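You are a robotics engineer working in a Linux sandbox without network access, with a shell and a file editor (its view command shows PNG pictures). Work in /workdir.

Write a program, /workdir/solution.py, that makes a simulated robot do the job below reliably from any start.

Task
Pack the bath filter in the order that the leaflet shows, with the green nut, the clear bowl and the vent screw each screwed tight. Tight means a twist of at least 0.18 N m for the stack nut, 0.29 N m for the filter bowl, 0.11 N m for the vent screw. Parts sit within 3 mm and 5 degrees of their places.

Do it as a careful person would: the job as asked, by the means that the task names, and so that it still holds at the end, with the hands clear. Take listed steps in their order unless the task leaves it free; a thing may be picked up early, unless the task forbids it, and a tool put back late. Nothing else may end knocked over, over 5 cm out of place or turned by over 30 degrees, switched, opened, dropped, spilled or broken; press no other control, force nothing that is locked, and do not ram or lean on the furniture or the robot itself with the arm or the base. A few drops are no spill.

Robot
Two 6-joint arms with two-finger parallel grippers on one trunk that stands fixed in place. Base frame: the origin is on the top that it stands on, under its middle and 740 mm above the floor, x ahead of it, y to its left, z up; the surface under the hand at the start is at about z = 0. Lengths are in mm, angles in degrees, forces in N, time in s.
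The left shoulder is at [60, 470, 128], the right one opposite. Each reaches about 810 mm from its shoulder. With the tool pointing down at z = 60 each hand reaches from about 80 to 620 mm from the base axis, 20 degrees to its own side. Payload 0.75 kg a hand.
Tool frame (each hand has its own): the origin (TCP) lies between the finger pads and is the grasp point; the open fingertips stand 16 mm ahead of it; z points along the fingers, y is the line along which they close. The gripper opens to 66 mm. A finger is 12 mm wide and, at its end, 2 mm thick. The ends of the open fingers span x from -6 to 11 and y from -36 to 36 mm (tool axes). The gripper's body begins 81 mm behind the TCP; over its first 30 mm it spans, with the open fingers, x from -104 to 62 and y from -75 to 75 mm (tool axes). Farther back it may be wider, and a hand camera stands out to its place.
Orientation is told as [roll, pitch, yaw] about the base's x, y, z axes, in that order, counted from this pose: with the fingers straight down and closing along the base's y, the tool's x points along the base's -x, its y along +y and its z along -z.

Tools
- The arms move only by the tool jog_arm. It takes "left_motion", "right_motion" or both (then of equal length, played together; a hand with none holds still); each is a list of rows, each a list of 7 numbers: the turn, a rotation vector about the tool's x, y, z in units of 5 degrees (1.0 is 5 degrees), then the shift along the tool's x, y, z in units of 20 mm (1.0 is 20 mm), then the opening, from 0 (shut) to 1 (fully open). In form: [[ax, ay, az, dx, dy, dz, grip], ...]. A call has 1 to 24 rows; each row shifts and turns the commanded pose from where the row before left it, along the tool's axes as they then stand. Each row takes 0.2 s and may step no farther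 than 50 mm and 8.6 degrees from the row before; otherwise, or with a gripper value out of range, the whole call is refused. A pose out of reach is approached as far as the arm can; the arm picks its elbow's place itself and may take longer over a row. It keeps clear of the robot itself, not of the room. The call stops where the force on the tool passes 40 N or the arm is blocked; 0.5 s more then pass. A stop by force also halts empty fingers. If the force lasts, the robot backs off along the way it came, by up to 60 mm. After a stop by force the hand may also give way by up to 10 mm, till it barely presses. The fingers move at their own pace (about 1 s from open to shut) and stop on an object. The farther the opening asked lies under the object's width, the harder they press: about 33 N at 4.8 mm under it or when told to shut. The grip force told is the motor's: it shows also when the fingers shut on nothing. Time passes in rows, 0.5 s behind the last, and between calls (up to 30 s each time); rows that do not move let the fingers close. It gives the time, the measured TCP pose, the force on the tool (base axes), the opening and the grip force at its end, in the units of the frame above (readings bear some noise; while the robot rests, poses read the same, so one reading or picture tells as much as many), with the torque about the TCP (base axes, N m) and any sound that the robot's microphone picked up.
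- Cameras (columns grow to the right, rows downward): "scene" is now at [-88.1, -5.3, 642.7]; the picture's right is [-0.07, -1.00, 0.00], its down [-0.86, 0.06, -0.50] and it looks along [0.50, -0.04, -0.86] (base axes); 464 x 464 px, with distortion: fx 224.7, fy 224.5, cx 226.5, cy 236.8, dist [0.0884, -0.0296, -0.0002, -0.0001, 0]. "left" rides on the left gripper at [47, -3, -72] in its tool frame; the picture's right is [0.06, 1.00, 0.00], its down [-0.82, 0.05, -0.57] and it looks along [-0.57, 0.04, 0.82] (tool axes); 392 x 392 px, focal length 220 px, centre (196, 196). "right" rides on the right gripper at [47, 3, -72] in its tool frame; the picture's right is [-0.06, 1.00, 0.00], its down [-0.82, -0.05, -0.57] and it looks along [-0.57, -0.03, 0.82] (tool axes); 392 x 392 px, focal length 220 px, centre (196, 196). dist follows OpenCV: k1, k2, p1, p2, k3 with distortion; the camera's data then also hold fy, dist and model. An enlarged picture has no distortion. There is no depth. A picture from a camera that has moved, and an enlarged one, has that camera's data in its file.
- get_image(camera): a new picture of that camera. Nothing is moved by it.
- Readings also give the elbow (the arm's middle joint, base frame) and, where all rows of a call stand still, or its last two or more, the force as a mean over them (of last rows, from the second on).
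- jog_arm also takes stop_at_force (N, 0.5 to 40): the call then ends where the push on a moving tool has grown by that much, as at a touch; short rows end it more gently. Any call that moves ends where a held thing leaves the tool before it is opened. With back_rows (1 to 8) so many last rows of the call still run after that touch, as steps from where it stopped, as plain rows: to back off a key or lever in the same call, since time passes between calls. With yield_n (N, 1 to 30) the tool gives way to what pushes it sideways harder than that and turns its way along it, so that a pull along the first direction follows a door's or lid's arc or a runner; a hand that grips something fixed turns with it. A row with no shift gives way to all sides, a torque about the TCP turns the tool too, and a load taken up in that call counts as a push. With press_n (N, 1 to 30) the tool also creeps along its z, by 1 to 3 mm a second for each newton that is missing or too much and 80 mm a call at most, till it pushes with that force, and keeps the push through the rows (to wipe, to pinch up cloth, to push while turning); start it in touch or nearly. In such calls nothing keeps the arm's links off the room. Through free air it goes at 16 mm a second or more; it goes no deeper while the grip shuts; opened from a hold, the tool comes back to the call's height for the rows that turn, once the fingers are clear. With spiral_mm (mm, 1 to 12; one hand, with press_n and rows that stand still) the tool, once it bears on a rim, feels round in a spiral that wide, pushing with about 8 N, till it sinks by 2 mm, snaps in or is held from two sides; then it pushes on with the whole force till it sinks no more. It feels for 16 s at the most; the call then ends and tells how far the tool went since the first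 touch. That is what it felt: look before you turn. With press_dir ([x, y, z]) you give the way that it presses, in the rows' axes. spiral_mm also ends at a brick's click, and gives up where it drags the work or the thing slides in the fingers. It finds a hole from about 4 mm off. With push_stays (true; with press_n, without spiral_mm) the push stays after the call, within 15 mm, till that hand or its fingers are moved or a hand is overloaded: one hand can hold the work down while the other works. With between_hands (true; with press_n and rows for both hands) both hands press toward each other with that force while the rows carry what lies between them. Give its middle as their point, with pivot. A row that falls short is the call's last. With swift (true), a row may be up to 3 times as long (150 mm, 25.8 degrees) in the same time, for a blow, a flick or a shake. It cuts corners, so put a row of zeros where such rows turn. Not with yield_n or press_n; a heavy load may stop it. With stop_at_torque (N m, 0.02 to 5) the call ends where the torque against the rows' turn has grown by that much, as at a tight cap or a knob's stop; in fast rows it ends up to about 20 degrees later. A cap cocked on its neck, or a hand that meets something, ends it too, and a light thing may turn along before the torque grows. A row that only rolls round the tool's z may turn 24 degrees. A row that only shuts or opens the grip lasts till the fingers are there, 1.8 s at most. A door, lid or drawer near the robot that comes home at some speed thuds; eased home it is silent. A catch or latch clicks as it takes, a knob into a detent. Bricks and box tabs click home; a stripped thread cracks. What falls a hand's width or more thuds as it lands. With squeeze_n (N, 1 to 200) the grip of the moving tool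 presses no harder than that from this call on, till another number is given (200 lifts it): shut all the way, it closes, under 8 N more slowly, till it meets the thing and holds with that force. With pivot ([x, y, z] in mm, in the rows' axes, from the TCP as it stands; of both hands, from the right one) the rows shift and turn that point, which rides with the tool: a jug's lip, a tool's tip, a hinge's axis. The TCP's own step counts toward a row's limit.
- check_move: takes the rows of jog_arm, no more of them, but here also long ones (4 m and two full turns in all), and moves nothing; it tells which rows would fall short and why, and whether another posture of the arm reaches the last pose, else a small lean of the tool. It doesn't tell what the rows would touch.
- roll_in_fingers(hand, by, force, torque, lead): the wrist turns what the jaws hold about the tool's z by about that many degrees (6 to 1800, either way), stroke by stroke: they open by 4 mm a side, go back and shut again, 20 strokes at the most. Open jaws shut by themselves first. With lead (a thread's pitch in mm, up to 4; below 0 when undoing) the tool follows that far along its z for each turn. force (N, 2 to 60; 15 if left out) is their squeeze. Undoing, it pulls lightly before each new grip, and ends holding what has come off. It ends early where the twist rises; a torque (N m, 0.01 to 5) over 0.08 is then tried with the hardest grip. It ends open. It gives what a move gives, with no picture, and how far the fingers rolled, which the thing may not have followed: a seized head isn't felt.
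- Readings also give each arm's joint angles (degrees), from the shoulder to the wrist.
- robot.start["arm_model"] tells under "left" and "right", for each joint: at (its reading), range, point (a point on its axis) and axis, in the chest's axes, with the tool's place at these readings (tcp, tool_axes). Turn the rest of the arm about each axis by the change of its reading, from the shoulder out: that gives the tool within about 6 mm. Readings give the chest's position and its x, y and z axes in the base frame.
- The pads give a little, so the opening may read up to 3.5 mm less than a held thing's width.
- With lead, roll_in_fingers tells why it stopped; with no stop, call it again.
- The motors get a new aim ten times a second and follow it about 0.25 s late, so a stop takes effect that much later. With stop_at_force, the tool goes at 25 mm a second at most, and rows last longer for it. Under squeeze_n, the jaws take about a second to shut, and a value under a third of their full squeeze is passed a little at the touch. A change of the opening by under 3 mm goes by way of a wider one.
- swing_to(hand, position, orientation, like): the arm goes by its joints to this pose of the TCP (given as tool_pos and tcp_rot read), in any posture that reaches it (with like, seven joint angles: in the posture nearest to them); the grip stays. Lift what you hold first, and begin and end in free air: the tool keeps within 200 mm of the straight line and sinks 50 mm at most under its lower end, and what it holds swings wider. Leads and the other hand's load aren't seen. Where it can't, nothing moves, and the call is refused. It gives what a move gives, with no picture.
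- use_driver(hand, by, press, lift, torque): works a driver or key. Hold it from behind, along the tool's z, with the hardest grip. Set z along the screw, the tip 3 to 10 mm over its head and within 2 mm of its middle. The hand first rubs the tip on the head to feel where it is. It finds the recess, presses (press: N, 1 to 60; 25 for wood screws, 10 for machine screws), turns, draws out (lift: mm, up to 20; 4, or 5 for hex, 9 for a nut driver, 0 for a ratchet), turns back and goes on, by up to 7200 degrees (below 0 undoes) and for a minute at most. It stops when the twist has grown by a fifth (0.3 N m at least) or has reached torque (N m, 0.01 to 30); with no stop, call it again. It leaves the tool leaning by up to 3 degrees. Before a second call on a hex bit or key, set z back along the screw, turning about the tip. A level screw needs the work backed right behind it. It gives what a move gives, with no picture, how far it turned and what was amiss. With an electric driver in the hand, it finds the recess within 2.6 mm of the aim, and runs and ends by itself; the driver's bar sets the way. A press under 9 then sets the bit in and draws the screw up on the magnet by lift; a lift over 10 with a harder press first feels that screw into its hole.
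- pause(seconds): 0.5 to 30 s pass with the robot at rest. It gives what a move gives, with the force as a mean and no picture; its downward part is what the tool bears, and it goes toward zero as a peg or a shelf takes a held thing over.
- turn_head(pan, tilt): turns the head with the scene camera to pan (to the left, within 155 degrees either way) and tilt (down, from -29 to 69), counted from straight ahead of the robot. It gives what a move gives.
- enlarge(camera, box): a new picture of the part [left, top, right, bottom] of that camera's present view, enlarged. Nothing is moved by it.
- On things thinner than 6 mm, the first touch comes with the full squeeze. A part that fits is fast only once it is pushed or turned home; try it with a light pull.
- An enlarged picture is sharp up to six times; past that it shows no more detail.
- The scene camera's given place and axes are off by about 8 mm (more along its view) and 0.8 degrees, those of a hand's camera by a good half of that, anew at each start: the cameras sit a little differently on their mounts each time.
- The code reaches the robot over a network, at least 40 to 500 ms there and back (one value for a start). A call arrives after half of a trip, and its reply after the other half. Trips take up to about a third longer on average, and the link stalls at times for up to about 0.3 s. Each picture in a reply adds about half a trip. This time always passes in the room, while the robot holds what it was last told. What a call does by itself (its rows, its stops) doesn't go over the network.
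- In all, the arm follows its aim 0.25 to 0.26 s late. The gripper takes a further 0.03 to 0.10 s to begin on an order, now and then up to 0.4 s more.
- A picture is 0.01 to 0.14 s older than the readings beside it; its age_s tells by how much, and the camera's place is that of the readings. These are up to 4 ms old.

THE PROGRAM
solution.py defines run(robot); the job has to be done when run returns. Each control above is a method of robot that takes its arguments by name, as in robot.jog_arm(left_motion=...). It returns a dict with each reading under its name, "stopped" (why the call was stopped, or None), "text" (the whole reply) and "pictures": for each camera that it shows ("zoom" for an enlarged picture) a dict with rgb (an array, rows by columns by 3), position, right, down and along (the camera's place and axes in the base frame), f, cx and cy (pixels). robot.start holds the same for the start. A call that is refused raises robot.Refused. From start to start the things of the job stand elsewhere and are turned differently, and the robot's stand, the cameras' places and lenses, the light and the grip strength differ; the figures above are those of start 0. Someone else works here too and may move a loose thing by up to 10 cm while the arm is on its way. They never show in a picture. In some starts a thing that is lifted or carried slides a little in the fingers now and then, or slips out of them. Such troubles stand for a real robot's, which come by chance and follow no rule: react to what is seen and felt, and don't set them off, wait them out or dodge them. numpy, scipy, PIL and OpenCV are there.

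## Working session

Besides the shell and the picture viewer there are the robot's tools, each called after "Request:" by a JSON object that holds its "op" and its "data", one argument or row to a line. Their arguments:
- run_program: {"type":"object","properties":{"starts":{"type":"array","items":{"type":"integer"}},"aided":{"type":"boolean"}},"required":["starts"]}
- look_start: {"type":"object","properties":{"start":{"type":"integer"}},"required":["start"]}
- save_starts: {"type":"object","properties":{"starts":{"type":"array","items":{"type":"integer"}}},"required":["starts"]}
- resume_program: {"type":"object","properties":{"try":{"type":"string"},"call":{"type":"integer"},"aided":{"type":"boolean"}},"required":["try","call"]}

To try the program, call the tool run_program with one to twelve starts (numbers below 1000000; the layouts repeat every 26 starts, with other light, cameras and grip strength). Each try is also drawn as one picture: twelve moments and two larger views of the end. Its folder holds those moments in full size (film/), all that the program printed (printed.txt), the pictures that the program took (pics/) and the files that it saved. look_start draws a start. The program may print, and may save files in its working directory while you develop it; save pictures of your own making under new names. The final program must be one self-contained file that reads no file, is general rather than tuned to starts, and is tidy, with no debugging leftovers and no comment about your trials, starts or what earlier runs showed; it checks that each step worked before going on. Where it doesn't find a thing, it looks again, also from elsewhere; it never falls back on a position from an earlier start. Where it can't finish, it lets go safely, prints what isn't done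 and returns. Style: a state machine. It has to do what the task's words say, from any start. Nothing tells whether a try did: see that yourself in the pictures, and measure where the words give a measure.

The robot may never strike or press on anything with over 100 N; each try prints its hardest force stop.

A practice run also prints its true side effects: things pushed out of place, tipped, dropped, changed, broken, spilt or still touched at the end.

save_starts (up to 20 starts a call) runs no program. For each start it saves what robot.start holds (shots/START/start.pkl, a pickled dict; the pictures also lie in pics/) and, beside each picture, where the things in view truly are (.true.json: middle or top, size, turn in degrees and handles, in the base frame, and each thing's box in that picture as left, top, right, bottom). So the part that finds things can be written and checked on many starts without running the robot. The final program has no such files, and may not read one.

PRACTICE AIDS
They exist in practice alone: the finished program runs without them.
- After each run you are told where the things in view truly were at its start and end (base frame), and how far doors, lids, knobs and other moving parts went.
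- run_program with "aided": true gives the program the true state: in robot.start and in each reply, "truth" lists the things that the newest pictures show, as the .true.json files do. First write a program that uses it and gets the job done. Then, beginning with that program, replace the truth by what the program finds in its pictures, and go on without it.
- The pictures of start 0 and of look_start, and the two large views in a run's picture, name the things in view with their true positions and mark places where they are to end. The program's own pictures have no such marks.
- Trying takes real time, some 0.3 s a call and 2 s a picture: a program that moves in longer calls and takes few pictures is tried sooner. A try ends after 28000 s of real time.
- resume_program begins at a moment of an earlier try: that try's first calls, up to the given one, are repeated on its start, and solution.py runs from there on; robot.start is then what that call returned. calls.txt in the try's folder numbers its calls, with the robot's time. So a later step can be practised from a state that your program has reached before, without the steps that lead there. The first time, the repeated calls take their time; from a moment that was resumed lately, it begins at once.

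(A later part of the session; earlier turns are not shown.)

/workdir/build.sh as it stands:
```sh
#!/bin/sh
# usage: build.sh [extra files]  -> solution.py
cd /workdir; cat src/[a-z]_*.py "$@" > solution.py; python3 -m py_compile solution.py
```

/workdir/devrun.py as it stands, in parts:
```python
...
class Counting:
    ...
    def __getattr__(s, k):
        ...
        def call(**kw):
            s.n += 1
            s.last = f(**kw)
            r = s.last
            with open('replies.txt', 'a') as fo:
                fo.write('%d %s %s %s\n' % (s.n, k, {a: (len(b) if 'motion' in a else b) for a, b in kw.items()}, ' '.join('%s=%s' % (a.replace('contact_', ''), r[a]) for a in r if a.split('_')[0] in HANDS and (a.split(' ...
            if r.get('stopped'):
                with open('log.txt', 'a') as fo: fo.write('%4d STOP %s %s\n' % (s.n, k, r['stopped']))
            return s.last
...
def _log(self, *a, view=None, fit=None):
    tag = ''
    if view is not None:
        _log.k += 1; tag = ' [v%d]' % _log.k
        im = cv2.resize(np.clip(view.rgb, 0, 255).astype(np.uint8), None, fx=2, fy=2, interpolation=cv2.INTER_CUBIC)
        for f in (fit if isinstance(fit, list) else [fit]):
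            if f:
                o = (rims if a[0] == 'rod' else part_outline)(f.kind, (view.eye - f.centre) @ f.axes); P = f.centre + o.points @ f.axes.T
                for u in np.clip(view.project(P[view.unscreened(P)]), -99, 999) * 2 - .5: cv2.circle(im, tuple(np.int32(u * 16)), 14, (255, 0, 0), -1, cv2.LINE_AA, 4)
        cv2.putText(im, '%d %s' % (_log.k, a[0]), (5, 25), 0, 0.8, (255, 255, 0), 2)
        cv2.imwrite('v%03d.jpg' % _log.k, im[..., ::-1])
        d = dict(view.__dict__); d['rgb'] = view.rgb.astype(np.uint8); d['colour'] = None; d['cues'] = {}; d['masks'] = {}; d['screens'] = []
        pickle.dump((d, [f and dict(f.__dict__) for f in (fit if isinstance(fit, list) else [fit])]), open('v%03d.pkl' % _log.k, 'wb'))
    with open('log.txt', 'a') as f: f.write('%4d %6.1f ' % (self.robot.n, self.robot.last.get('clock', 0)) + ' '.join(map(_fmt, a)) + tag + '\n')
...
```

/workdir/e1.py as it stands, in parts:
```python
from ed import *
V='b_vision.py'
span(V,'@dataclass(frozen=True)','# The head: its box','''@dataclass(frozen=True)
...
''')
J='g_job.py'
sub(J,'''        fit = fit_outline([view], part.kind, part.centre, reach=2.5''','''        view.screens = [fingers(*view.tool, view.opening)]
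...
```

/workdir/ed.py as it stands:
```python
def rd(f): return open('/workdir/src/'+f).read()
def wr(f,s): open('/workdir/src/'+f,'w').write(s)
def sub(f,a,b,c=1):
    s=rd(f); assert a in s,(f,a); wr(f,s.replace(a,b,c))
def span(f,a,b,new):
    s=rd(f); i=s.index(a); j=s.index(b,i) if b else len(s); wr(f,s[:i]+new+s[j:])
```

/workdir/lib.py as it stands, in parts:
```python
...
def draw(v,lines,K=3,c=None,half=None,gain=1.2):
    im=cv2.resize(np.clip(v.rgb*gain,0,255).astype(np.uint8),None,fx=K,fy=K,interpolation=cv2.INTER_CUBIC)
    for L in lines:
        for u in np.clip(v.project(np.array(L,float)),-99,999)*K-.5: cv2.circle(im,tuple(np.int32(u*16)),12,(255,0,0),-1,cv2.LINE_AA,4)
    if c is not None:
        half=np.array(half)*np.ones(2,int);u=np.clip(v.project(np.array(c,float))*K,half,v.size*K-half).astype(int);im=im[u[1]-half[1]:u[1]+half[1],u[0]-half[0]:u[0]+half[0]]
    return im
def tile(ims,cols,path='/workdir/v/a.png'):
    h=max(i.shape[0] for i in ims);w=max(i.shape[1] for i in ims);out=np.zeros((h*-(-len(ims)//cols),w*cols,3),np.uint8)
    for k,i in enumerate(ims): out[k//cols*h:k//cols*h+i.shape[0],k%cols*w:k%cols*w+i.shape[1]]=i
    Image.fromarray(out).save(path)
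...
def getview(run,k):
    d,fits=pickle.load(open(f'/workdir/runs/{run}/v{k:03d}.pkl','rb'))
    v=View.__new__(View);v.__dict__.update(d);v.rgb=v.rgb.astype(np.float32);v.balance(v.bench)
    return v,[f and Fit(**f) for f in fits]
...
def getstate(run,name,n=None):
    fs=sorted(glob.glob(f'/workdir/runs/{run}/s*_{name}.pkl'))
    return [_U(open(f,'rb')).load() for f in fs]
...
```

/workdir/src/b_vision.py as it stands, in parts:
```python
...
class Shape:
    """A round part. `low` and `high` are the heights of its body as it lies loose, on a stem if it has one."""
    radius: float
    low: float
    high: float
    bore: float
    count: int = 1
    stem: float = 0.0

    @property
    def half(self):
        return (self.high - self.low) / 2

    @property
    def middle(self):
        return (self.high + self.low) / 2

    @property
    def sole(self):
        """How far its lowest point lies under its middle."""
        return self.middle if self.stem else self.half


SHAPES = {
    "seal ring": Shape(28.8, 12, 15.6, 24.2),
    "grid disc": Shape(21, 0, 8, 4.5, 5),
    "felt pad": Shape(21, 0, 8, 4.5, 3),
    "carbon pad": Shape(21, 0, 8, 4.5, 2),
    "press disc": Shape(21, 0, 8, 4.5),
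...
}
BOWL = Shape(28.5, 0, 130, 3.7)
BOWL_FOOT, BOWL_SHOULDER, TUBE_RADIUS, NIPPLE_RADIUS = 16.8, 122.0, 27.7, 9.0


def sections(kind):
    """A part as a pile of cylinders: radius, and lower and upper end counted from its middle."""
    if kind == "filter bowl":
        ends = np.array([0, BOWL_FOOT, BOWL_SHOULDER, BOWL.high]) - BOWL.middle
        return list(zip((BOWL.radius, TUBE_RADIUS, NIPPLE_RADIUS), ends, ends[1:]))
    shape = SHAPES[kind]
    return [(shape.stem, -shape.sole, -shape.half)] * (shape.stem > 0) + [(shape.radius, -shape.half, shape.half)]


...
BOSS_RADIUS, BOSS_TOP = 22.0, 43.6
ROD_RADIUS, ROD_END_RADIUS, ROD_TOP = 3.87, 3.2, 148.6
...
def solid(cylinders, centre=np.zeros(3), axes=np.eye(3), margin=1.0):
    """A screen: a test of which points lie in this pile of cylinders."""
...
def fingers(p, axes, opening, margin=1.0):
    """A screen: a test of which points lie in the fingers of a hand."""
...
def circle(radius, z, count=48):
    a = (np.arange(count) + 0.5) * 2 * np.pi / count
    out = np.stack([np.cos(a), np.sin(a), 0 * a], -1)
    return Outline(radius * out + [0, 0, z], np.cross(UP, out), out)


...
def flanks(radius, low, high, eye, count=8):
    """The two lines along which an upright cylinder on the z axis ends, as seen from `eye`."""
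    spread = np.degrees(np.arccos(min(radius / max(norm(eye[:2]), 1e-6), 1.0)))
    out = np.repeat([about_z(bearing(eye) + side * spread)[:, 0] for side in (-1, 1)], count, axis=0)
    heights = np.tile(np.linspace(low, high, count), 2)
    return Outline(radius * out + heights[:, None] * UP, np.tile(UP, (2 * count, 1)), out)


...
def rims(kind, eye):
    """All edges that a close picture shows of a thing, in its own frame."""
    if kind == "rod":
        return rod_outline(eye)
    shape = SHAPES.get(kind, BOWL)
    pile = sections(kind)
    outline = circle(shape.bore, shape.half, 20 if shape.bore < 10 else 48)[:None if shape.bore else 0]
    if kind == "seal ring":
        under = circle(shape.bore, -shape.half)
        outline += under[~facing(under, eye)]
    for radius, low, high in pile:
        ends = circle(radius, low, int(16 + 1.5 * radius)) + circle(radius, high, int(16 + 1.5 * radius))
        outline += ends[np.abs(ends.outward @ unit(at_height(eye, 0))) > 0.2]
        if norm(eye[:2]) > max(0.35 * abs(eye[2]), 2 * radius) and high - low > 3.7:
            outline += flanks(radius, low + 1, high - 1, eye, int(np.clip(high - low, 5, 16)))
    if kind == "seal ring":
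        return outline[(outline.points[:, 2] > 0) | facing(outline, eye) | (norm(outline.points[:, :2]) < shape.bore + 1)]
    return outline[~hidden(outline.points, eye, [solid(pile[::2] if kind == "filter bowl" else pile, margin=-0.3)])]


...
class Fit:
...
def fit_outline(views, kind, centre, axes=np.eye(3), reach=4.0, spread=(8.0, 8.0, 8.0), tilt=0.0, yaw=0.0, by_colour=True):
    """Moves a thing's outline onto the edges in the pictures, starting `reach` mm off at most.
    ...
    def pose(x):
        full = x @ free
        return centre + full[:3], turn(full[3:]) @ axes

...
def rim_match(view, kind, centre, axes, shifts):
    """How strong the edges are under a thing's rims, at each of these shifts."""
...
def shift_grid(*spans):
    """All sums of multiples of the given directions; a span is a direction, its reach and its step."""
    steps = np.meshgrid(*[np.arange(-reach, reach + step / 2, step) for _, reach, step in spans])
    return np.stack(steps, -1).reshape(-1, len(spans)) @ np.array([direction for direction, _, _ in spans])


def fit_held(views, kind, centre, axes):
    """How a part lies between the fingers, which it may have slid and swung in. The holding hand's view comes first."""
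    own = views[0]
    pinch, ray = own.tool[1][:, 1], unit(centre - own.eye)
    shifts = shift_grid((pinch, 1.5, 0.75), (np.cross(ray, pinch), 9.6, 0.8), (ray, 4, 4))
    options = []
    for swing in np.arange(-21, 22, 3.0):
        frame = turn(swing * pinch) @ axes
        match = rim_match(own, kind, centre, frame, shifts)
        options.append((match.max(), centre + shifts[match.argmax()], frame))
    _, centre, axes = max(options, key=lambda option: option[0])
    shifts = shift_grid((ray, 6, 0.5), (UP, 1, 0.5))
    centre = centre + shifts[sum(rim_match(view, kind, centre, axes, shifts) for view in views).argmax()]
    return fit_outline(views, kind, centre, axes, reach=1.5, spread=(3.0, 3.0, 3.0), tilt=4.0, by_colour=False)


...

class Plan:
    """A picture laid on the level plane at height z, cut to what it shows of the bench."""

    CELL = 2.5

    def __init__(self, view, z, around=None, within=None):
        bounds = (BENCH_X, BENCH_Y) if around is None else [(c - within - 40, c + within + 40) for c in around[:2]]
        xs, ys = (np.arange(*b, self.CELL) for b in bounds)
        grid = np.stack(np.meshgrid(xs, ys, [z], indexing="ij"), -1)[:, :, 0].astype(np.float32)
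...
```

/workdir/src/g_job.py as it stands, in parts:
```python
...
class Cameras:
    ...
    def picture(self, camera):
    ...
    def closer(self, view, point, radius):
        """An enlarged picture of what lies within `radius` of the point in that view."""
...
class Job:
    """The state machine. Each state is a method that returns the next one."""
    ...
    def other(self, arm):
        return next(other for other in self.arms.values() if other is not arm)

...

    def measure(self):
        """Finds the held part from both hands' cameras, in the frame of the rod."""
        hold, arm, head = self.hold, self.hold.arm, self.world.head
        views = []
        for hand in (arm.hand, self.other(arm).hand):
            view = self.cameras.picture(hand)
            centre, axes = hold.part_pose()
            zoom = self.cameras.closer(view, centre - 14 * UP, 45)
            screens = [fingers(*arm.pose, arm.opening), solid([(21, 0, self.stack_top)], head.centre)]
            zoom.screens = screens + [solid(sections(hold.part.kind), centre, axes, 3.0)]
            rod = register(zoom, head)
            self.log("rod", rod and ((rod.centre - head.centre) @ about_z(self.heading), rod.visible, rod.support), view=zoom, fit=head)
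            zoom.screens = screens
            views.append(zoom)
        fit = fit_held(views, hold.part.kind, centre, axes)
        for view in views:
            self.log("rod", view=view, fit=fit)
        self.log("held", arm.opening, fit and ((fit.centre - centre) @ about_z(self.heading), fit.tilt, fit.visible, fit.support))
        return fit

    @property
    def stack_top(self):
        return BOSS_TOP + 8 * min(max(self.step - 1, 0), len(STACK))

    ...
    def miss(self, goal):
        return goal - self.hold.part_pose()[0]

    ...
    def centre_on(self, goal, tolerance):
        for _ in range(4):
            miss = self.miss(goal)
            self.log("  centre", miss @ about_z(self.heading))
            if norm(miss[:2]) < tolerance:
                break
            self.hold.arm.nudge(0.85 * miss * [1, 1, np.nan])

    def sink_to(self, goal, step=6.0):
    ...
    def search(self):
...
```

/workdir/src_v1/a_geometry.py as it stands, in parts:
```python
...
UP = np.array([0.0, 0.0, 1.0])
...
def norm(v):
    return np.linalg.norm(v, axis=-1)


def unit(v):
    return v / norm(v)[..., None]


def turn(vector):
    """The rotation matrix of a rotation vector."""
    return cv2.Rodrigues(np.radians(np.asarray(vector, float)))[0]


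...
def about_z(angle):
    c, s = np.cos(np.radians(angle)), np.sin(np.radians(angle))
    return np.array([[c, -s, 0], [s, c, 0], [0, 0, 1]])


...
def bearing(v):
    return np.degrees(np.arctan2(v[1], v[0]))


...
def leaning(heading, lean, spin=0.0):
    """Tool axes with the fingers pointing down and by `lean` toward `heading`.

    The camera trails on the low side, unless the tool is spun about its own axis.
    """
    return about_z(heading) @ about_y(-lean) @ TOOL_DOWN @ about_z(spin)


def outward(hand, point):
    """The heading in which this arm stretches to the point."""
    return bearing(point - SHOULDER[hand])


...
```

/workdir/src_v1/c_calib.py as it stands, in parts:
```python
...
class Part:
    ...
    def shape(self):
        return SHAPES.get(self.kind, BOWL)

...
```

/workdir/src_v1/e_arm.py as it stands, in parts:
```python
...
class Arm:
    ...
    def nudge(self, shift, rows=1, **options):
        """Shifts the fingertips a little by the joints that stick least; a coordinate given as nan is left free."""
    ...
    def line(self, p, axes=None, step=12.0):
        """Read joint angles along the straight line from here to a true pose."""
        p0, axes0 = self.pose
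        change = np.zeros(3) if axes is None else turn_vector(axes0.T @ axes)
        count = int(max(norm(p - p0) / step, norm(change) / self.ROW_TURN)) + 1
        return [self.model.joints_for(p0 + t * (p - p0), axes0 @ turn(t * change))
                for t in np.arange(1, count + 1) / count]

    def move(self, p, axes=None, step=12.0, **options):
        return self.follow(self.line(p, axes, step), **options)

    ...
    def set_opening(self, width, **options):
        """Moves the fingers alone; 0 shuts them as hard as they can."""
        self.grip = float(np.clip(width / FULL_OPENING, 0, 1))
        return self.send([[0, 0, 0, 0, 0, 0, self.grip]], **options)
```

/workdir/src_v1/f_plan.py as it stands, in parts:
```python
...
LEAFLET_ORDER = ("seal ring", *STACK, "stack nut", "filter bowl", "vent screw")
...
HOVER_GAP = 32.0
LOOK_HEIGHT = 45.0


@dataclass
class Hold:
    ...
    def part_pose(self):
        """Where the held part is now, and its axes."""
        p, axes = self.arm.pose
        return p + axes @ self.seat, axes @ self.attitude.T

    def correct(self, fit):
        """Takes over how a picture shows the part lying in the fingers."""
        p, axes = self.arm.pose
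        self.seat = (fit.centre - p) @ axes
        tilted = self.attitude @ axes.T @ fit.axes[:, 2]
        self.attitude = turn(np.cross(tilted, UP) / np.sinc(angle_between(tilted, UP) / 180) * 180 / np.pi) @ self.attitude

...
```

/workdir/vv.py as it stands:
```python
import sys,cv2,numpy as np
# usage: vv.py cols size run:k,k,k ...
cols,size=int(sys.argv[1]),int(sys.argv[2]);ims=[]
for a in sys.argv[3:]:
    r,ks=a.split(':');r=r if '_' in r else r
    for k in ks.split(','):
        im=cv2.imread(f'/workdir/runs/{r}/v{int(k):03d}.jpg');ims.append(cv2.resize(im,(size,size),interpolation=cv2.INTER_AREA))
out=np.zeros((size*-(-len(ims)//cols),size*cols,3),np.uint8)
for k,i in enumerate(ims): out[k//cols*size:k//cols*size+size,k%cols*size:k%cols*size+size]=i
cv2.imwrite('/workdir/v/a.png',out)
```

View /workdir/v/a.png

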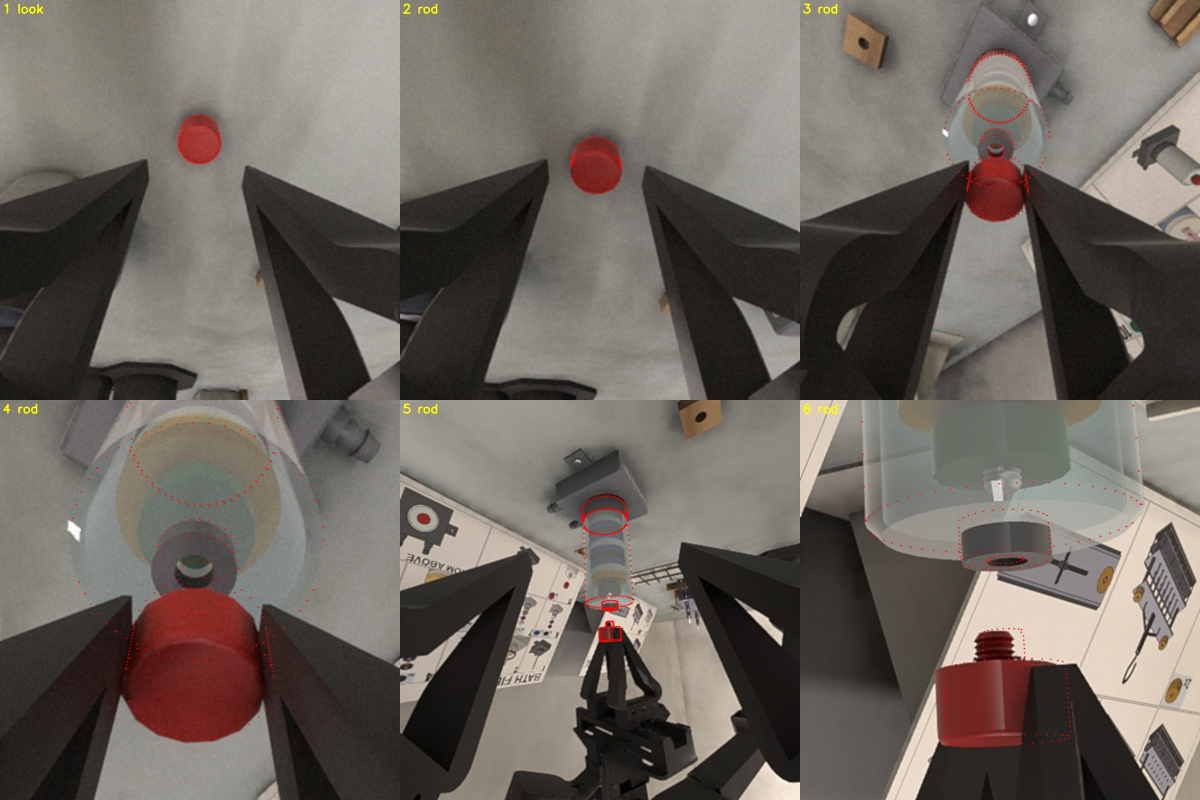

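```bash
cd /workdir && cat > t15.py <<'EOF'
from lib import *
import re
ims=[]
for run in ('021_start3','021_start6','021_start5'):
    lines=open(f'runs/{run}/log.txt').read().split('\n')
    job=getstate(run,'choose')[0][0]; head=job.world.head
    step=0; prev=''
    for i,l in enumerate(lines):
        m=re.search(r'== (\w+) (\d+)',l)
        if m: prev=m.group(1); step=int(m.group(2))
        if prev=='align' and ' rod ' in l and '[v' in l:
            k=int(re.search(r'\[v(\d+)\]',l).group(1)); v,(rod,fit)=getview(run,k)
            top=BOSS_TOP+8*min(max(step-1,0),11)
            kind=LEAFLET_ORDER[step]
            v.screens=[fingers(*v.tool,v.opening),solid([(21,0,top)],head.centre),solid([(SHAPES[kind].radius,-4,4)] if step else [(0,0,0)],fit.centre,fit.axes,2.0)]
            ray=unit(head.centre+ROD_TOP*UP-v.eye); across=unit(np.cross(ray,UP)); upv=np.cross(across,ray)
            res=[]
            for name,ol in (('tip',lambda e: circle(ROD_END_RADIUS,ROD_TOP,16)+flanks(ROD_RADIUS,132,ROD_TOP-2,e,14)),('long',lambda e: circle(ROD_END_RADIUS,ROD_TOP,16)+flanks(ROD_RADIUS,105,ROD_TOP-2,e,30))):
                rod_outline=ol
                sh=shift_grid((across,3,0.4),(upv,2,0.5))
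                st=head.centre+sh[rim_match(v,'rod',head.centre,head.axes,sh).argmax()]
                f=fit_outline([v],'rod',st,head.axes,1.0,(1,1,1),by_colour=False)
                res+= [(f.centre-head.centre)@across,(f.centre-head.centre)@upv,f.support] if f else [9,9,0]
            print(run,step,v.camera,np.array(res), np.round((rod.centre-head.centre)@across,2) if rod else None)
            if run=='021_start6' and step in (1,4,7,10,11,12): ims.append(draw(v,[f.centre+rod_outline((v.eye-f.centre)).points],2,head.centre+135*UP,(110,160)))
tile(ims,6)
EOF
python3 t15.py
```

```text
021_start3 0 left [ 0.35 -1.26  0.48  0.35 -1.26  0.48] 0.11
021_start3 1 left [ 0.68 -0.67  0.54  0.68 -0.67  0.54] 0.55
021_start3 2 left [ 0.53 -0.59  0.56  0.53 -0.59  0.56] 0.38
021_start3 3 left [ 0.49 -0.47  0.5   0.49 -0.47  0.5 ] 0.56
021_start3 4 right [-0.34  0.48  0.68 -0.34  0.48  0.68] -0.25
021_start3 5 left [ 0.44 -0.6   0.51  0.44 -0.6   0.51] 0.38
021_start3 6 right [-0.47  0.39  0.63 -0.47  0.39  0.63] -0.34
021_start3 7 right [-0.47  1.16  0.77 -0.47  1.16  0.77] -0.38
021_start3 8 left [ 0.66 -0.74  0.79  0.66 -0.74  0.79] 0.38
021_start3 9 left [ 0.52 -0.62  0.73  0.52 -0.62  0.73] 0.44
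021_start3 10 right [ 0.03 -0.31  0.33  0.03 -0.31  0.33] -0.13
021_start3 11 right [-0.43 -1.74  0.83 -0.43 -1.74  0.83] -0.43
021_start3 12 right [-0.12 -0.06  0.43 -0.12 -0.06  0.43] -0.08
021_start6 0 left [ 0.26 -1.79  0.65  0.26 -1.79  0.65] 0.07
021_start6 1 left [0.21 0.32 0.59 0.21 0.32 0.59] 0.03
021_start6 2 left [0.27 0.43 0.91 0.27 0.43 0.91] 0.24
021_start6 3 left [0.16 0.46 0.87 0.16 0.46 0.87] 0.07
021_start6 4 right [-0.31 -0.22  0.68 -0.31 -0.22  0.68] -0.33
021_start6 5 left [0.17 0.28 0.88 0.17 0.28 0.88] 0.2
021_start6 6 left [0.3  0.36 0.85 0.3  0.36 0.85] 0.23
021_start6 7 left [ 0.39 -0.04  0.85  0.39 -0.04  0.85] 0.36
021_start6 8 right [-0.12 -0.54  0.76 -0.12 -0.54  0.76] -0.11
021_start6 9 left [ 0.43 -0.04  0.82  0.43 -0.04  0.82] 0.34
021_start6 10 right [-0.41 -0.07  0.56 -0.41 -0.07  0.56] -0.43
021_start6 11 right [-0.37  0.15  0.7  -0.37  0.15  0.7 ] -0.4
021_start6 12 left [0.15 0.7  0.5  0.15 0.7  0.5 ] -0.07
021_start5 0 left [-0.44  0.85  0.69 -0.44  0.85  0.69] -0.46
021_start5 1 left [-0.5   0.67  0.57 -0.5   0.67  0.57] -0.57
021_start5 2 left [-0.49  0.67  0.67 -0.49  0.67  0.67] -0.53
021_start5 3 left [-0.41  0.15  0.66 -0.41  0.15  0.66] -0.48
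021_start5 4 left [-0.32  0.13  0.71 -0.32  0.13  0.71] -0.29
021_start5 5 left [-0.98  0.03  0.61 -0.98  0.03  0.61] -0.98
021_start5 6 right [0.35 0.58 0.77 0.35 0.58 0.77] 0.35
021_start5 7 right [ 0.06 -0.62  0.78  0.06 -0.62  0.78] 0.11
021_start5 8 right [0.13 0.65 0.7  0.13 0.65 0.7 ] 0.08
021_start5 9 left [-0.72 -0.02  0.58 -0.72 -0.02  0.58] -0.73
021_start5 10 right [0.27 0.01 0.53 0.27 0.01 0.53] 0.31
021_start5 11 right [0.34 0.4  0.6  0.34 0.4  0.6 ] 0.16
```

```bash
cd /workdir && cp -r src src_v2 && cat > e2.py <<'EOF'
from ed import *
f='b_vision.py'
sub(f,'''BOWL_FOOT, BOWL_SHOULDER, TUBE_RADIUS, NIPPLE_RADIUS = 16.8, 122.0, 27.7, 9.0
''','''BOWL_FOOT, BOWL_SHOULDER, TUBE_RADIUS, NIPPLE_RADIUS = 16.8, 122.0, 27.7, 9.0
ALL_SHAPES = {**SHAPES, "filter bowl": BOWL, "nipple": Shape(NIPPLE_RADIUS, BOWL_SHOULDER, BOWL.high, BOWL.bore)}
''')
sub(f,"BOWL = Shape(28.5, 0, 130, 3.7)","BOWL = Shape(28.8, 0, 130, 3.7)")
sub(f,'''    shape = SHAPES[kind]
    return [(shape.stem''','''    shape = ALL_SHAPES[kind]
    return [(shape.stem''')
sub(f,"    shape = SHAPES.get(kind, BOWL)\n    pile","    shape = ALL_SHAPES[kind]\n    pile")
span(f,"def fit_held(","class Plan:",'''def fit_held(own, side, kind, centre, axes):
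    """How a part lies between the fingers, which it may have slid and swung in.

    The holding hand's own picture gives the line on which it lies, the one from the side its place along that line.
    """
    pinch, ray = own.tool[1][:, 1], unit(centre - own.eye)
    shifts = shift_grid((pinch, 1.5, 0.75), (np.cross(ray, pinch), 9.6, 0.8), (ray, 4, 4))
    options = []
    for swing in np.arange(-21, 22, 3.0):
        frame = turn(swing * pinch) @ axes
        match = rim_match(own, kind, centre, frame, shifts)
        options.append((match.max(), centre + shifts[match.argmax()], frame))
    _, centre, axes = max(options, key=lambda option: option[0])
    fit = fit_outline([own], kind, centre, axes, reach=1.5, spread=(2.0, 2.0, 2.0), tilt=4.0, by_colour=False)
    if fit is None:
        return None
    steps = shift_grid((np.array([1.0, 0]), 8, 0.5), (np.array([0, 1.0]), 3.5, 0.5))
    ray = unit(fit.centre - own.eye)
    deeper, higher = steps[rim_match(side, kind, fit.centre, fit.axes, steps @ [ray, UP]).argmax()]
    side.eye = side.eye - higher * UP
    return fit_outline([own, side], kind, fit.centre + deeper * ray, fit.axes, 1.2, (3.0, 3.0, 3.0), 4.0, by_colour=False)


def register(view, kind, centre, axes):
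    """Shifts a view's camera sideways, so that a fixed thing shows where it is known to be."""
    across = unit(np.cross(centre - view.eye, UP))
    shifts = shift_grid((across, 3.5, 0.5), (UP, 3, 0.5))
    start = centre + shifts[rim_match(view, kind, centre, axes, shifts).argmax()]
    fit = fit_outline([view], kind, start, axes, 1.0, (1.0, 1.0, 1.0), by_colour=False)
    if fit and fit.support > 0.4:
        view.eye = view.eye - ((fit.centre - centre) @ across) * across
    return fit


''')
sub('c_calib.py',"SHAPES.get(self.kind, BOWL)","ALL_SHAPES[self.kind]")
span('g_job.py',"    def measure(self):","    @property\n    def stack_top",'''    def measure(self):
        """Finds the held part from both hands' cameras, in the frame of what it is to go on."""
        hold, arm, head = self.hold, self.hold.arm, self.world.head
        kind = hold.part.kind
        mark = ("nipple", head.centre + (BOWL_SEAT + BOWL.high - 4) * UP) if kind == "vent screw" else ("rod", head.centre)
        views = []
        for hand in (arm.hand, self.other(arm).hand):
            view = self.cameras.picture(hand)
            centre, axes = hold.part_pose()
            zoom = self.cameras.closer(view, centre - (hold.part.shape.sole + 8) * UP, 45)
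            screens = [fingers(*arm.pose, arm.opening), solid([(21, 0, self.stack_top)], head.centre)]
            zoom.screens = screens + [solid(sections(kind), centre, axes, 3.0)]
            rod = register(zoom, *mark, head.axes)
            self.log("rod", rod and ((rod.centre - mark[1]) @ about_z(bearing(centre - zoom.eye)), rod.visible, rod.support), view=zoom, fit=rod)
            zoom.screens = screens
            views.append(zoom)
        fit = fit_held(*views, kind, centre, axes)
        for view in views:
            self.log("rod", view=view, fit=fit)
        self.log("held", arm.opening, fit and ((fit.centre - centre) @ about_z(self.heading), fit.tilt, fit.visible, fit.support))
        return fit

''')
sub('f_plan.py',"LOOK_HEIGHT = 45.0\n","LOOK_HEIGHT = 45.0\nBOWL_SEAT = 33.8\n")
EOF
python3 e2.py && sed -i 's/cv2.circle(im, tuple(np.int32(u \* 16)), 14, (255, 0, 0)/cv2.circle(im, tuple(np.int32(u * 16)), 24, (0, 255, 255)/' devrun.py && cat > x3.py <<'EOF'
RESUME='/workdir/runs/031_start3/s0456_stop.pkl'; STATE='exp'
def exp(self):
    hold = self.hold; arm = hold.arm; W = self.world
    ax = W.head.centre
    fit = self.measure()
    hold.correct(fit); self.log('seat', hold.seat)
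    tip = ax + (163.8 + 14) * UP
    self.sink_to(tip + 4 * UP); self.centre_on(tip, 0.4)
    self.measure()
    arm.nudge(self.miss(tip - 4 * UP), rows=5, learn=0)
    self.log('entered', self.miss(tip)); self.shot('in', 168, 25, 'right')
    arm.nudge(self.miss(tip - 6 * UP), rows=3, learn=0)
    self.log('entered', self.miss(tip)); self.shot('in', 168, 25, 'right')
    for q6 in (-60, 50, 150):
        r = self.spin(arm, q6, pace=6, stop_at_torque=0.1); self.tw('fore', arm, r); self.shot('turned %d' % q6, 168, 25, 'right')
    return self.stop
def stop(self): pass
Job.exp = exp; Job.stop = stop
EOF
./build.sh devrun.py xw.py x3.py
```

```text
(no output)
```

Request:
{"op": "resume_program", "data": {
  "try": "031_start3",
  "call": 648
}}

```text
start 3: the program ran to its end; ended at 1033 s after 31 calls; force stops 0; side effects: filter vent is still touched; picture: runs/032_start3/film.png
truly, at the start (base frame, mm): seal ring middle [425.0, 150.0, 14.0], turned -90.0 degrees; grid disc middle [309.0, 132.0, 4.0], turned -33.0 degrees; felt pad middle [366.0, -343.0, 4.0], turned -133.0 degrees; grid disc middle [175.0, 55.0, 4.0], turned -161.0 degrees; carbon pad middle [350.0, -226.0, 4.0], turned 9.0 degrees; grid disc middle [273.0, 225.0, 4.0], turned -17.0 degrees; felt pad middle [231.0, -121.0, 4.0], turned -81.0 degrees; grid disc middle [352.0, -107.0, 4.0], turned 28.0 degrees; carbon pad middle [387.0, 48.0, 4.0], turned -54.0 degrees; grid disc middle [399.0, 255.0, 4.0], turned 171.0 degrees; felt pad middle [65.0, -207.0, 4.0], turned 105.0 degrees; press disc middle [155.0, -99.0, 4.0], turned 123.0 degrees; stack nut middle [424.0, -39.0, 7.0], turned -90.0 degrees; filter bowl middle [246.0, -200.0, 65.0], turned -96.0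 degrees; vent screw middle [94.0, 94.0, 11.0], turned -25.0 degrees; trial strip middle [283.0, 345.0, 14.0], turned -89.0 degrees
truly, at the end (base frame, mm): seal ring middle [314.0, 1.0, 32.0], turned -73.0 degrees; grid disc middle [315.0, 0.0, 64.0], turned -22.0 degrees; felt pad middle [315.0, 0.0, 120.0], turned -109.0 degrees; grid disc middle [315.0, 0.0, 48.0], turned -130.0 degrees; carbon pad middle [315.0, 1.0, 72.0], turned 8.0 degrees; grid disc middle [315.0, 0.0, 112.0], turned -37.0 degrees; felt pad middle [315.0, 0.0, 56.0], turned -51.0 degrees; grid disc middle [315.0, 0.0, 96.0], turned 45.0 degrees; carbon pad middle [315.0, 0.0, 104.0], turned 28.0 degrees; grid disc middle [315.0, 0.0, 80.0], turned 157.0 degrees; felt pad middle [315.0, 0.0, 88.0], turned 74.0 degrees; press disc middle [315.0, 1.0, 127.0], turned 118.0 degrees; stack nut middle [315.0, 0.0, 138.0], turned -42.0 degrees; filter bowl middle [315.0, 0.0, 99.0], turned -114.0 degrees; vent screw middle [315.0, 0.0, 174.0], turned -153.0 degrees; filter leaflet middle [582.0, 0.0, 133.0], turned -89.0 degrees
ended at step 14
```

```bash
cd /workdir && cat runs/032_start3/log.txt && python3 vv.py 5 270 032_start3:1,2,3,4,7,9,10,11,12,13; tail -1 runs/032_start3/calls.txt
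```

```text
 456 1007.0 == exp 14
 458    0.0 rod ([ 0.03 -0.59 -1.51], 0.62, 0.61) [v1]
 460    0.0 rod ([2.07 0.44 1.51], 1.00, 0.49) [v2]
 460    0.0 rod [v3]
 460    0.0 rod [v4]
 460    0.0 held 22.30 ([ 2.39 -0.49 -2.12], 3.02, 0.60, 0.60)
 460    0.0 seat [-2.19 -0.48 12.33]
 461 1009.4   sink [-0.9  -1.19 -1.99]
 462 1010.2   sink [ 1.01 -0.79  1.42]
 462 1010.2   centre [ 1.01 -0.79 -2.58]
 463 1011.1   centre [ 0.9   0.05 -2.68]
 464 1012.0   centre [ 0.79  0.1  -2.88]
 465 1012.9   centre [ 0.7   0.15 -3.08]
 468    0.0 rod None [v5]
 470    0.0 rod ([0.87 0.48 1.81], 0.61, 0.64) [v6]
 470    0.0 rod [v7]
 470    0.0 rod [v8]
 470    0.0 held 22.30 ([ 0.59 -0.06 -0.43], 0.94, 0.59, 0.67)
 471 1016.7 entered [-0.08  0.55  1.81]
 473    0.0 in [v9]
 474 1018.5 entered [-0.1   0.59  1.81]
 476    0.0 in [v10]
 477 STOP jog_arm stopped in row 3 (left hand): the torque grew by the amount asked; the commanded pose is now the measured one
 477 1020.2 fore [ -1.05   2.98 187.91] q6 -1.64 M -0.05 w 22.30 31.10 (2.90, -5.50, 3.20)
 479    0.0 turned -60 [v11]
 481 STOP jog_arm stopped in row 7 (left hand): the torque grew by the amount asked; the commanded pose is now the measured one
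 481 1025.3 fore [ -0.66   3.08 188.09] q6 30.92 M 0.07 w 22.30 30.60 (1.90, -2.50, 2.60)
 483    0.0 turned 50 [v12]
 485 1032.9 fore [  0.02   1.97 188.55] q6 149.32 M -0.07 w 23.00 31.20 (3.20, -4.70, -0.70)
 487    0.0 turned 150 [v13]
 487    0.0 == stop 14
679 1033.3 s enlarge
```

View /workdir/v/a.png

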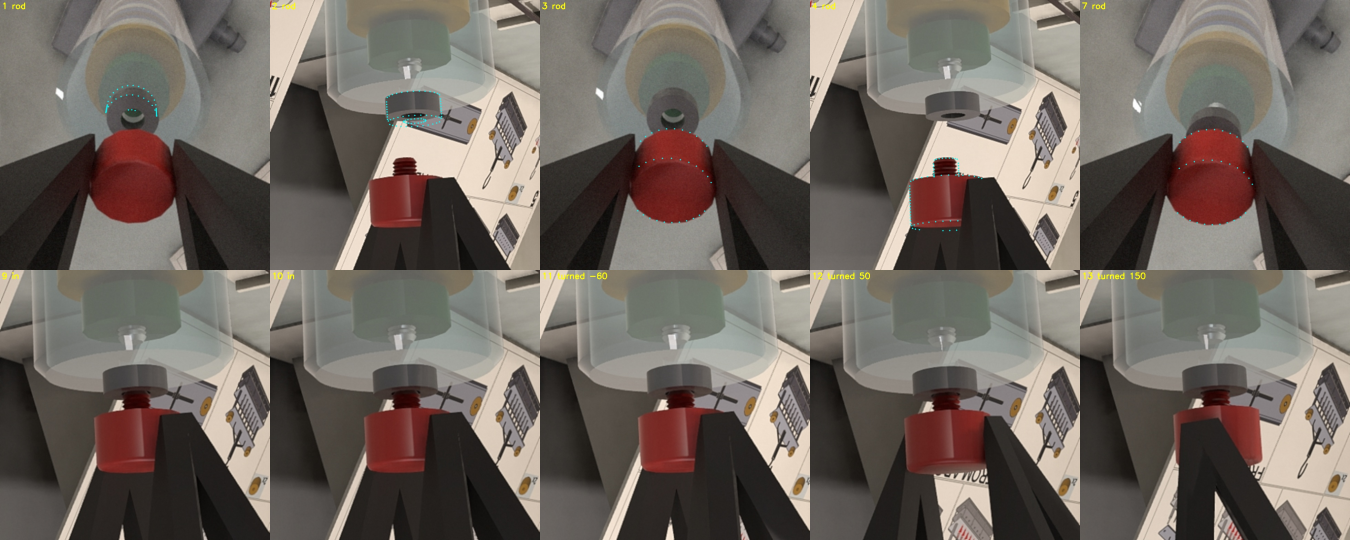

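```bash
cd /workdir && cat > x3.py <<'EOF'
RESUME='/workdir/runs/032_start3/s0487_stop.pkl'; STATE='exp'
def exp(self):
    hold = self.hold; arm = hold.arm; W = self.world
    ax = W.head.centre
    z = 170.0
    h = outward('left', ax)
    for k in range(9):
        arm.set_opening(38)
        self.spin(arm, 0)
        axes = leaning(h, 3)
        goal = ax + z * UP - 15 * axes[:, 2]
        arm.move(goal, axes)
        self.spin(arm, -150)
        for _ in range(3):
            if norm(goal - arm.pose[0]) > 1.0: arm.nudge(goal - arm.pose[0])
        self.tw('back', arm, arm.set_opening(0))
        for _ in range(4):
            r = self.spin(arm, 150, pace=6, drop=0.8, stop_at_torque=0.1); self.tw('fore', arm, r)
            if not r['stopped'] or arm.q[5] > 140: break
            r2 = self.spin(arm, arm.q[5] + 2, pace=1.0); self.tw('  try', arm, r2)
            if abs(arm.moment[2]) > 0.2: break
        self.shot('stroke %d' % k, 168, 25, 'right')
        z = max(z - 0.8, 167)
        if r['stopped']: break
    for k in range(8):
        if arm.q[5] > 160:
            arm.set_opening(38); self.spin(arm, 0); arm.set_opening(0)
        r = self.spin(arm, arm.q[5] + 3 + abs(arm.moment[2]) * 8, pace=1.5); self.tw('more', arm, r)
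        if 'crack' in r['text']: self.log(r['text'][-200:]); break
    self.shot('end', 168, 25, 'right')
    arm.set_opening(40)
    arm.move(arm.pose[0] + 25 * UP)
    return self.stop
def stop(self): pass
Job.exp = exp; Job.stop = stop
EOF
sed -i "s|            if r.get('stopped'):|            if 'crack' in r.get('text','') or 'thud' in r.get('text','') or 'click' in r.get('text',''):\n                with open('log.txt', 'a') as fo: fo.write('%4d SOUND %s\\\\n' % (s.n, [l for l in r['text'].split('\\\\n') if 'crack' in l or 'thud' in l or 'click' in l]))\n            if r.get('stopped'):|" devrun.py; ./build.sh devrun.py xw.py x3.py
```

```text
(no output)
```

Request:
{"op": "resume_program", "data": {
  "try": "032_start3",
  "call": 679
}}

```text
start 3: the program ran to its end; ended at 1233 s after 92 calls; force stops 0; side effects: none; picture: runs/033_start3/film.png
truly, at the start (base frame, mm): seal ring middle [425.0, 150.0, 14.0], turned -90.0 degrees; grid disc middle [309.0, 132.0, 4.0], turned -33.0 degrees; felt pad middle [366.0, -343.0, 4.0], turned -133.0 degrees; grid disc middle [175.0, 55.0, 4.0], turned -161.0 degrees; carbon pad middle [350.0, -226.0, 4.0], turned 9.0 degrees; grid disc middle [273.0, 225.0, 4.0], turned -17.0 degrees; felt pad middle [231.0, -121.0, 4.0], turned -81.0 degrees; grid disc middle [352.0, -107.0, 4.0], turned 28.0 degrees; carbon pad middle [387.0, 48.0, 4.0], turned -54.0 degrees; grid disc middle [399.0, 255.0, 4.0], turned 171.0 degrees; felt pad middle [65.0, -207.0, 4.0], turned 105.0 degrees; press disc middle [155.0, -99.0, 4.0], turned 123.0 degrees; stack nut middle [424.0, -39.0, 7.0], turned -90.0 degrees; filter bowl middle [246.0, -200.0, 65.0], turned -96.0 degrees; vent screw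 middle [94.0, 94.0, 11.0], turned -25.0 degrees; trial strip middle [283.0, 345.0, 14.0], turned -89.0 degrees
truly, at the end (base frame, mm): seal ring middle [314.0, 1.0, 32.0], turned -73.0 degrees; grid disc middle [315.0, 0.0, 64.0], turned -22.0 degrees; felt pad middle [315.0, 0.0, 120.0], turned -109.0 degrees; grid disc middle [315.0, 0.0, 48.0], turned -130.0 degrees; carbon pad middle [315.0, 1.0, 72.0], turned 8.0 degrees; grid disc middle [315.0, 0.0, 112.0], turned -37.0 degrees; felt pad middle [315.0, 0.0, 56.0], turned -51.0 degrees; grid disc middle [315.0, 0.0, 96.0], turned 45.0 degrees; carbon pad middle [315.0, 0.0, 104.0], turned 28.0 degrees; grid disc middle [315.0, 0.0, 80.0], turned 157.0 degrees; felt pad middle [315.0, 0.0, 88.0], turned 74.0 degrees; press disc middle [315.0, 1.0, 127.0], turned 118.0 degrees; stack nut middle [315.0, 0.0, 138.0], turned -42.0 degrees; filter bowl middle [315.0, 0.0, 99.0], turned -115.0 degrees; vent screw middle [315.0, 0.0, 168.0], turned -102.0 degrees; filter leaflet middle [582.0, 0.0, 133.0], turned -89.0 degrees
ended at step 14
```

```bash
cd /workdir && cat runs/033_start3/log.txt | cut -c1-150 && python3 vv.py 4 270 033_start3:1,3,5,7; tail -1 runs/033_start3/calls.txt
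```

```text
 487 1033.3 == exp 14
 495 1048.6 back [ -0.35  -0.81 184.51] q6 -149.91 M -0.01 w 22.30 31.30 (8.70, -16.80, 7.90)
 498 1063.1 fore [  0.95   0.59 184.5 ] q6 149.82 M -0.03 w 22.30 30.60 (-7.10, 14.50, -10.40)
 500    0.0 stroke 0 [v1]
 506 1077.1 back [ -0.54   2.2  183.24] q6 -149.95 M 0.01 w 22.30 31.10 (-1.30, 2.70, 0.00)
 509 1091.5 fore [ -1.24   1.6  182.52] q6 149.78 M -0.02 w 22.30 31.20 (-1.70, 4.40, -4.60)
 511    0.0 stroke 1 [v2]
 519 1107.0 back [ -0.45   0.7  180.44] q6 -149.98 M -0.02 w 22.30 31.10 (-1.10, 0.80, -0.30)
 522 1121.5 fore [ -0.15   0.9  179.73] q6 149.74 M -0.02 w 22.30 31.20 (2.90, -3.90, 0.10)
 524    0.0 stroke 2 [v3]
 532 1138.1 back [ -0.46   0.1  184.86] q6 -149.54 M -0.01 w 22.30 31.20 (1.10, -3.80, -0.10)
 535 1150.9 fore [  0.43   0.8  184.74] q6 149.71 M -0.05 w 22.30 30.80 (-0.10, -1.40, -1.00)
 537    0.0 stroke 3 [v4]
 545 1166.5 back [ -0.45   0.7  182.05] q6 -149.92 M -0.00 w 22.30 31.20 (-8.20, 13.50, -5.10)
 548 1181.3 fore [  0.05   0.9  181.75] q6 149.81 M 0.01 w 22.30 31.10 (0.50, -1.80, -0.90)
 550    0.0 stroke 4 [v5]
 558 1197.3 back [ -0.65   0.6  182.4 ] q6 -149.47 M -0.03 w 22.30 30.50 (8.40, -14.00, 5.80)
 560 STOP jog_arm stopped in row 16 (left hand): the torque grew by the amount asked; the commanded pose is now the measured one
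 560 1210.7 fore [  0.04   1.5  181.98] q6 83.91 M 0.24 w 22.30 31.00 (9.70, -16.50, 9.90)
 562 1212.9   try [  0.04   1.61 181.97] q6 84.13 M -0.20 w 22.30 30.60 (1.70, -4.20, -0.70)
 563 STOP jog_arm stopped in row 4 (left hand): the torque grew by the amount asked; the commanded pose is now the measured one
 563 1214.4 fore [ -0.94   1.01 182.04] q6 96.25 M 0.20 w 22.30 30.90 (0.40, 1.60, 0.20)
 565 1216.5   try [ -1.04   1.01 182.02] q6 96.76 M -0.25 w 22.30 30.80 (3.50, -8.70, 1.20)
 567    0.0 stroke 5 [v6]
 568 1218.5 more [ -1.04   1.11 182.01] q6 99.29 M -0.36 w 22.70 31.50 (0.40, -0.90, 0.00)
 569 1220.0 more [ -0.65   1.31 181.99] q6 102.79 M -0.39 w 22.70 31.30 (-6.20, 11.40, -4.10)
 570 1221.6 more [ -0.25   1.31 181.96] q6 105.88 M -0.39 w 22.70 30.60 (0.30, -2.00, 0.30)
 571 1223.3 more [ -0.15   1.31 181.95] q6 108.52 M -0.48 w 22.70 30.90 (1.20, -1.90, -0.90)
 572 1225.0 more [  0.24   1.41 182.04] q6 112.09 M -0.50 w 22.70 30.80 (2.70, -5.70, 0.60)
 573 1226.7 more [  0.84   1.81 182.03] q6 116.51 M -0.46 w 22.70 30.90 (-9.30, 13.40, -6.20)
 574 1228.3 more [  1.24   1.71 182.01] q6 120.69 M -0.37 w 22.70 30.40 (6.10, -12.00, 3.20)
 575 1229.9 more [  1.24   1.61 182.  ] q6 123.82 M -0.45 w 22.70 31.20 (-0.90, -3.20, -0.60)
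 577    0.0 end [v7]
 579 1233.0 == stop 14
771 1233.0 s jog_arm
```

```bash
cd /workdir && grep -H -E "LOST|STOP|search|BLOCKED" runs/0{16,17,18,19,20,21}_*/log.txt | grep -v "==" | cut -c1-210 | sed 's/runs\///; s/\/log.txt//' | head -50; grep -h placed runs/021_*/log.txt | awk '{$1="";$2="";print}' | cut -c1-70 | paste - - | head -30
```

```text
020_start0:  70    0.0 BLOCKED [v4]
020_start1:  70    0.0 search ((grid, [ 388. -270.]), (grid, [282.  21.]), (grid, [195.  89.]), (grid, [362.  90.]), (grid, [488. 128.]), (felt, [129. -92.]), (felt, [ 210. -401.]), (felt, [  42. -
020_start1:  78    0.0 search ((grid, [ 388. -270.]), (grid, [282.  21.]), (grid, [195.  89.]), (grid, [362.  90.]), (grid, [488. 128.]), (felt, [129. -92.]), (felt, [ 210. -401.]), (felt, [  42. -
020_start1:  86    0.0 search ((grid, [ 388. -270.]), (grid, [282.  21.]), (grid, [195.  89.]), (grid, [362.  90.]), (grid, [488. 128.]), (felt, [129. -92.]), (felt, [ 210. -401.]), (felt, [  42. -
020_start1:  94    0.0 search ((grid, [ 388. -270.]), (grid, [282.  21.]), (grid, [195.  89.]), (grid, [362.  90.]), (grid, [488. 128.]), (felt, [129. -92.]), (felt, [ 210. -401.]), (felt, [  42. -
020_start1: 102    0.0 search ((grid, [ 388. -270.]), (grid, [282.  21.]), (grid, [195.  89.]), (grid, [362.  90.]), (grid, [488. 128.]), (felt, [129. -92.]), (felt, [ 210. -401.]), (felt, [  42. -
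020_start1: 110    0.0 search ((grid, [ 388. -270.]), (grid, [282.  21.]), (grid, [195.  89.]), (grid, [362.  90.]), (grid, [488. 128.]), (felt, [129. -92.]), (felt, [ 210. -401.]), (felt, [  42. -
020_start1: 118    0.0 search ((grid, [ 388. -270.]), (grid, [282.  21.]), (grid, [195.  89.]), (grid, [362.  90.]), (grid, [488. 128.]), (felt, [129. -92.]), (felt, [ 210. -401.]), (felt, [  42. -
020_start3:  72    0.0 BLOCKED [v4]
020_start3: 129    0.0 BLOCKED [v14]
020_start5:  69    0.0 BLOCKED [v4]
021_start3: 114    0.0 BLOCKED [v15]
021_start3: 120    0.0 BLOCKED [v17]
021_start5:  69    0.0 BLOCKED [v5]
021_start5: 361    0.0 BLOCKED [v64]
021_start5: 370    0.0 BLOCKED [v66]
021_start5: 379    0.0 BLOCKED [v68]
021_start5: 388    0.0 BLOCKED [v70]
021_start5: 397    0.0 BLOCKED [v72]
021_start5: 403    0.0 BLOCKED [v74]
021_start6: 269    0.0 search ((felt, [ 254. -268.]), (pres, [ 453. -208.]), (stac, [484. 254.]), (vent, [274.  87.]), (filt, [ 346. -249.]), (grid, [235. 193.])) [v47]
  placed ([-0.98 1.3 1.72], 1.00, 0.42) [v5]	  placed ([-0.02 0.67 -0.14], 1.00, 0.94) [v10]
  placed ([-0.2 0.19 0.73], 1.00, 0.92) [v15]	  placed ([ 1.22 -1.13 -1.84], 1.00, 0.83) [v20]
  placed ([0.4 0.76 0.34], 1.00, 0.94) [v25]	  placed ([-0.61 0.62 -1.04], 1.00, 0.77) [v30]
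  placed ([-1.35 2.14 1.57], 1.00, 0.34) [v5]	  placed ([-0.76 1.13 -0.46], 1.00, 0.94) [v10]
  placed ([-0.44 0.81 0.91], 1.00, 0.81) [v19]	  placed ([ 0.92 -1.85 -2.13], 1.00, 0.85) [v24]
  placed ([0.2 0.05 1.05], 1.00, 0.73) [v29]	  placed ([-0.03 0.89 -0.91], 1.00, 0.77) [v34]
  placed ([-0.06 0.03 1.46], 1.00, 0.79) [v39]	  placed ([ 1.34 1.95 -1.82], 1.00, 0.85) [v44]
  placed ([-0.2 -0.2 -1.07], 1.00, 0.92) [v49]	  placed ([-0.2 0.11 -1.64], 1.00, 0.81) [v54]
  placed ([-1. -0.77 0.9 ], 1.00, 0.75) [v59]	  placed ([ 0.49 1.18 -1.05], 1.00, 0.85) [v64]
  placed ([0.44 1.83 1.34], 1.00, 0.41) [v7]	  placed ([0.58 0.78 0.04], 1.00, 0.85) [v12]
  placed ([0.48 1.45 0.78], 1.00, 0.90) [v17]	  placed ([ 2. -0.77 -1.04], 1.00, 0.75) [v22]
  placed ([ 0.66 0.06 -0.41], 1.00, 0.77) [v27]	  placed ([ 0.41 0.83 -0.41], 1.00, 0.81) [v32]
  placed ([ 0.51 -0.49 0.09], 1.00, 0.71) [v37]	  placed ([ 2.04 1.28 -2.72], 1.00, 0.92) [v42]
  placed ([ 0.69 0.25 -0.25], 1.00, 0.94) [v49]	  placed ([ 0.06 1.01 -0.95], 1.00, 0.83) [v54]
  placed ([ 0.29 -0.07 -0.27], 1.00, 0.65) [v59]	  placed ([-1.01 1.32 1.84], 1.00, 0.35) [v5]
  placed ([-0.49 0.44 0.52], 1.00, 0.92) [v10]	  placed ([-0.65 0.54 0.92], 1.00, 0.88) [v15]
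  placed ([-0.01 0.09 -0.45], 1.00, 0.92) [v20]	  placed ([-0.05 0.58 -0.97], 1.00, 0.94) [v25]
  placed ([-0.5 0.65 -0.05], 1.00, 0.92) [v30]	  placed ([-0.79 -0.11 0.59], 1.00, 0.60) [v35]
  placed ([ 0.79 -0.29 -1.36], 1.00, 0.92) [v40]	  placed ([-0.03 0.64 -1.29], 1.00, 0.94) [v45]
  placed ([-0.89 0.23 -0.71], 1.00, 0.88) [v52]	  placed ([-0.46 0.14 -0.24], 1.00, 0.60) [v57]
  placed ([ 0.59 1.43 -2.47], 1.00, 0.90) [v62]	
```

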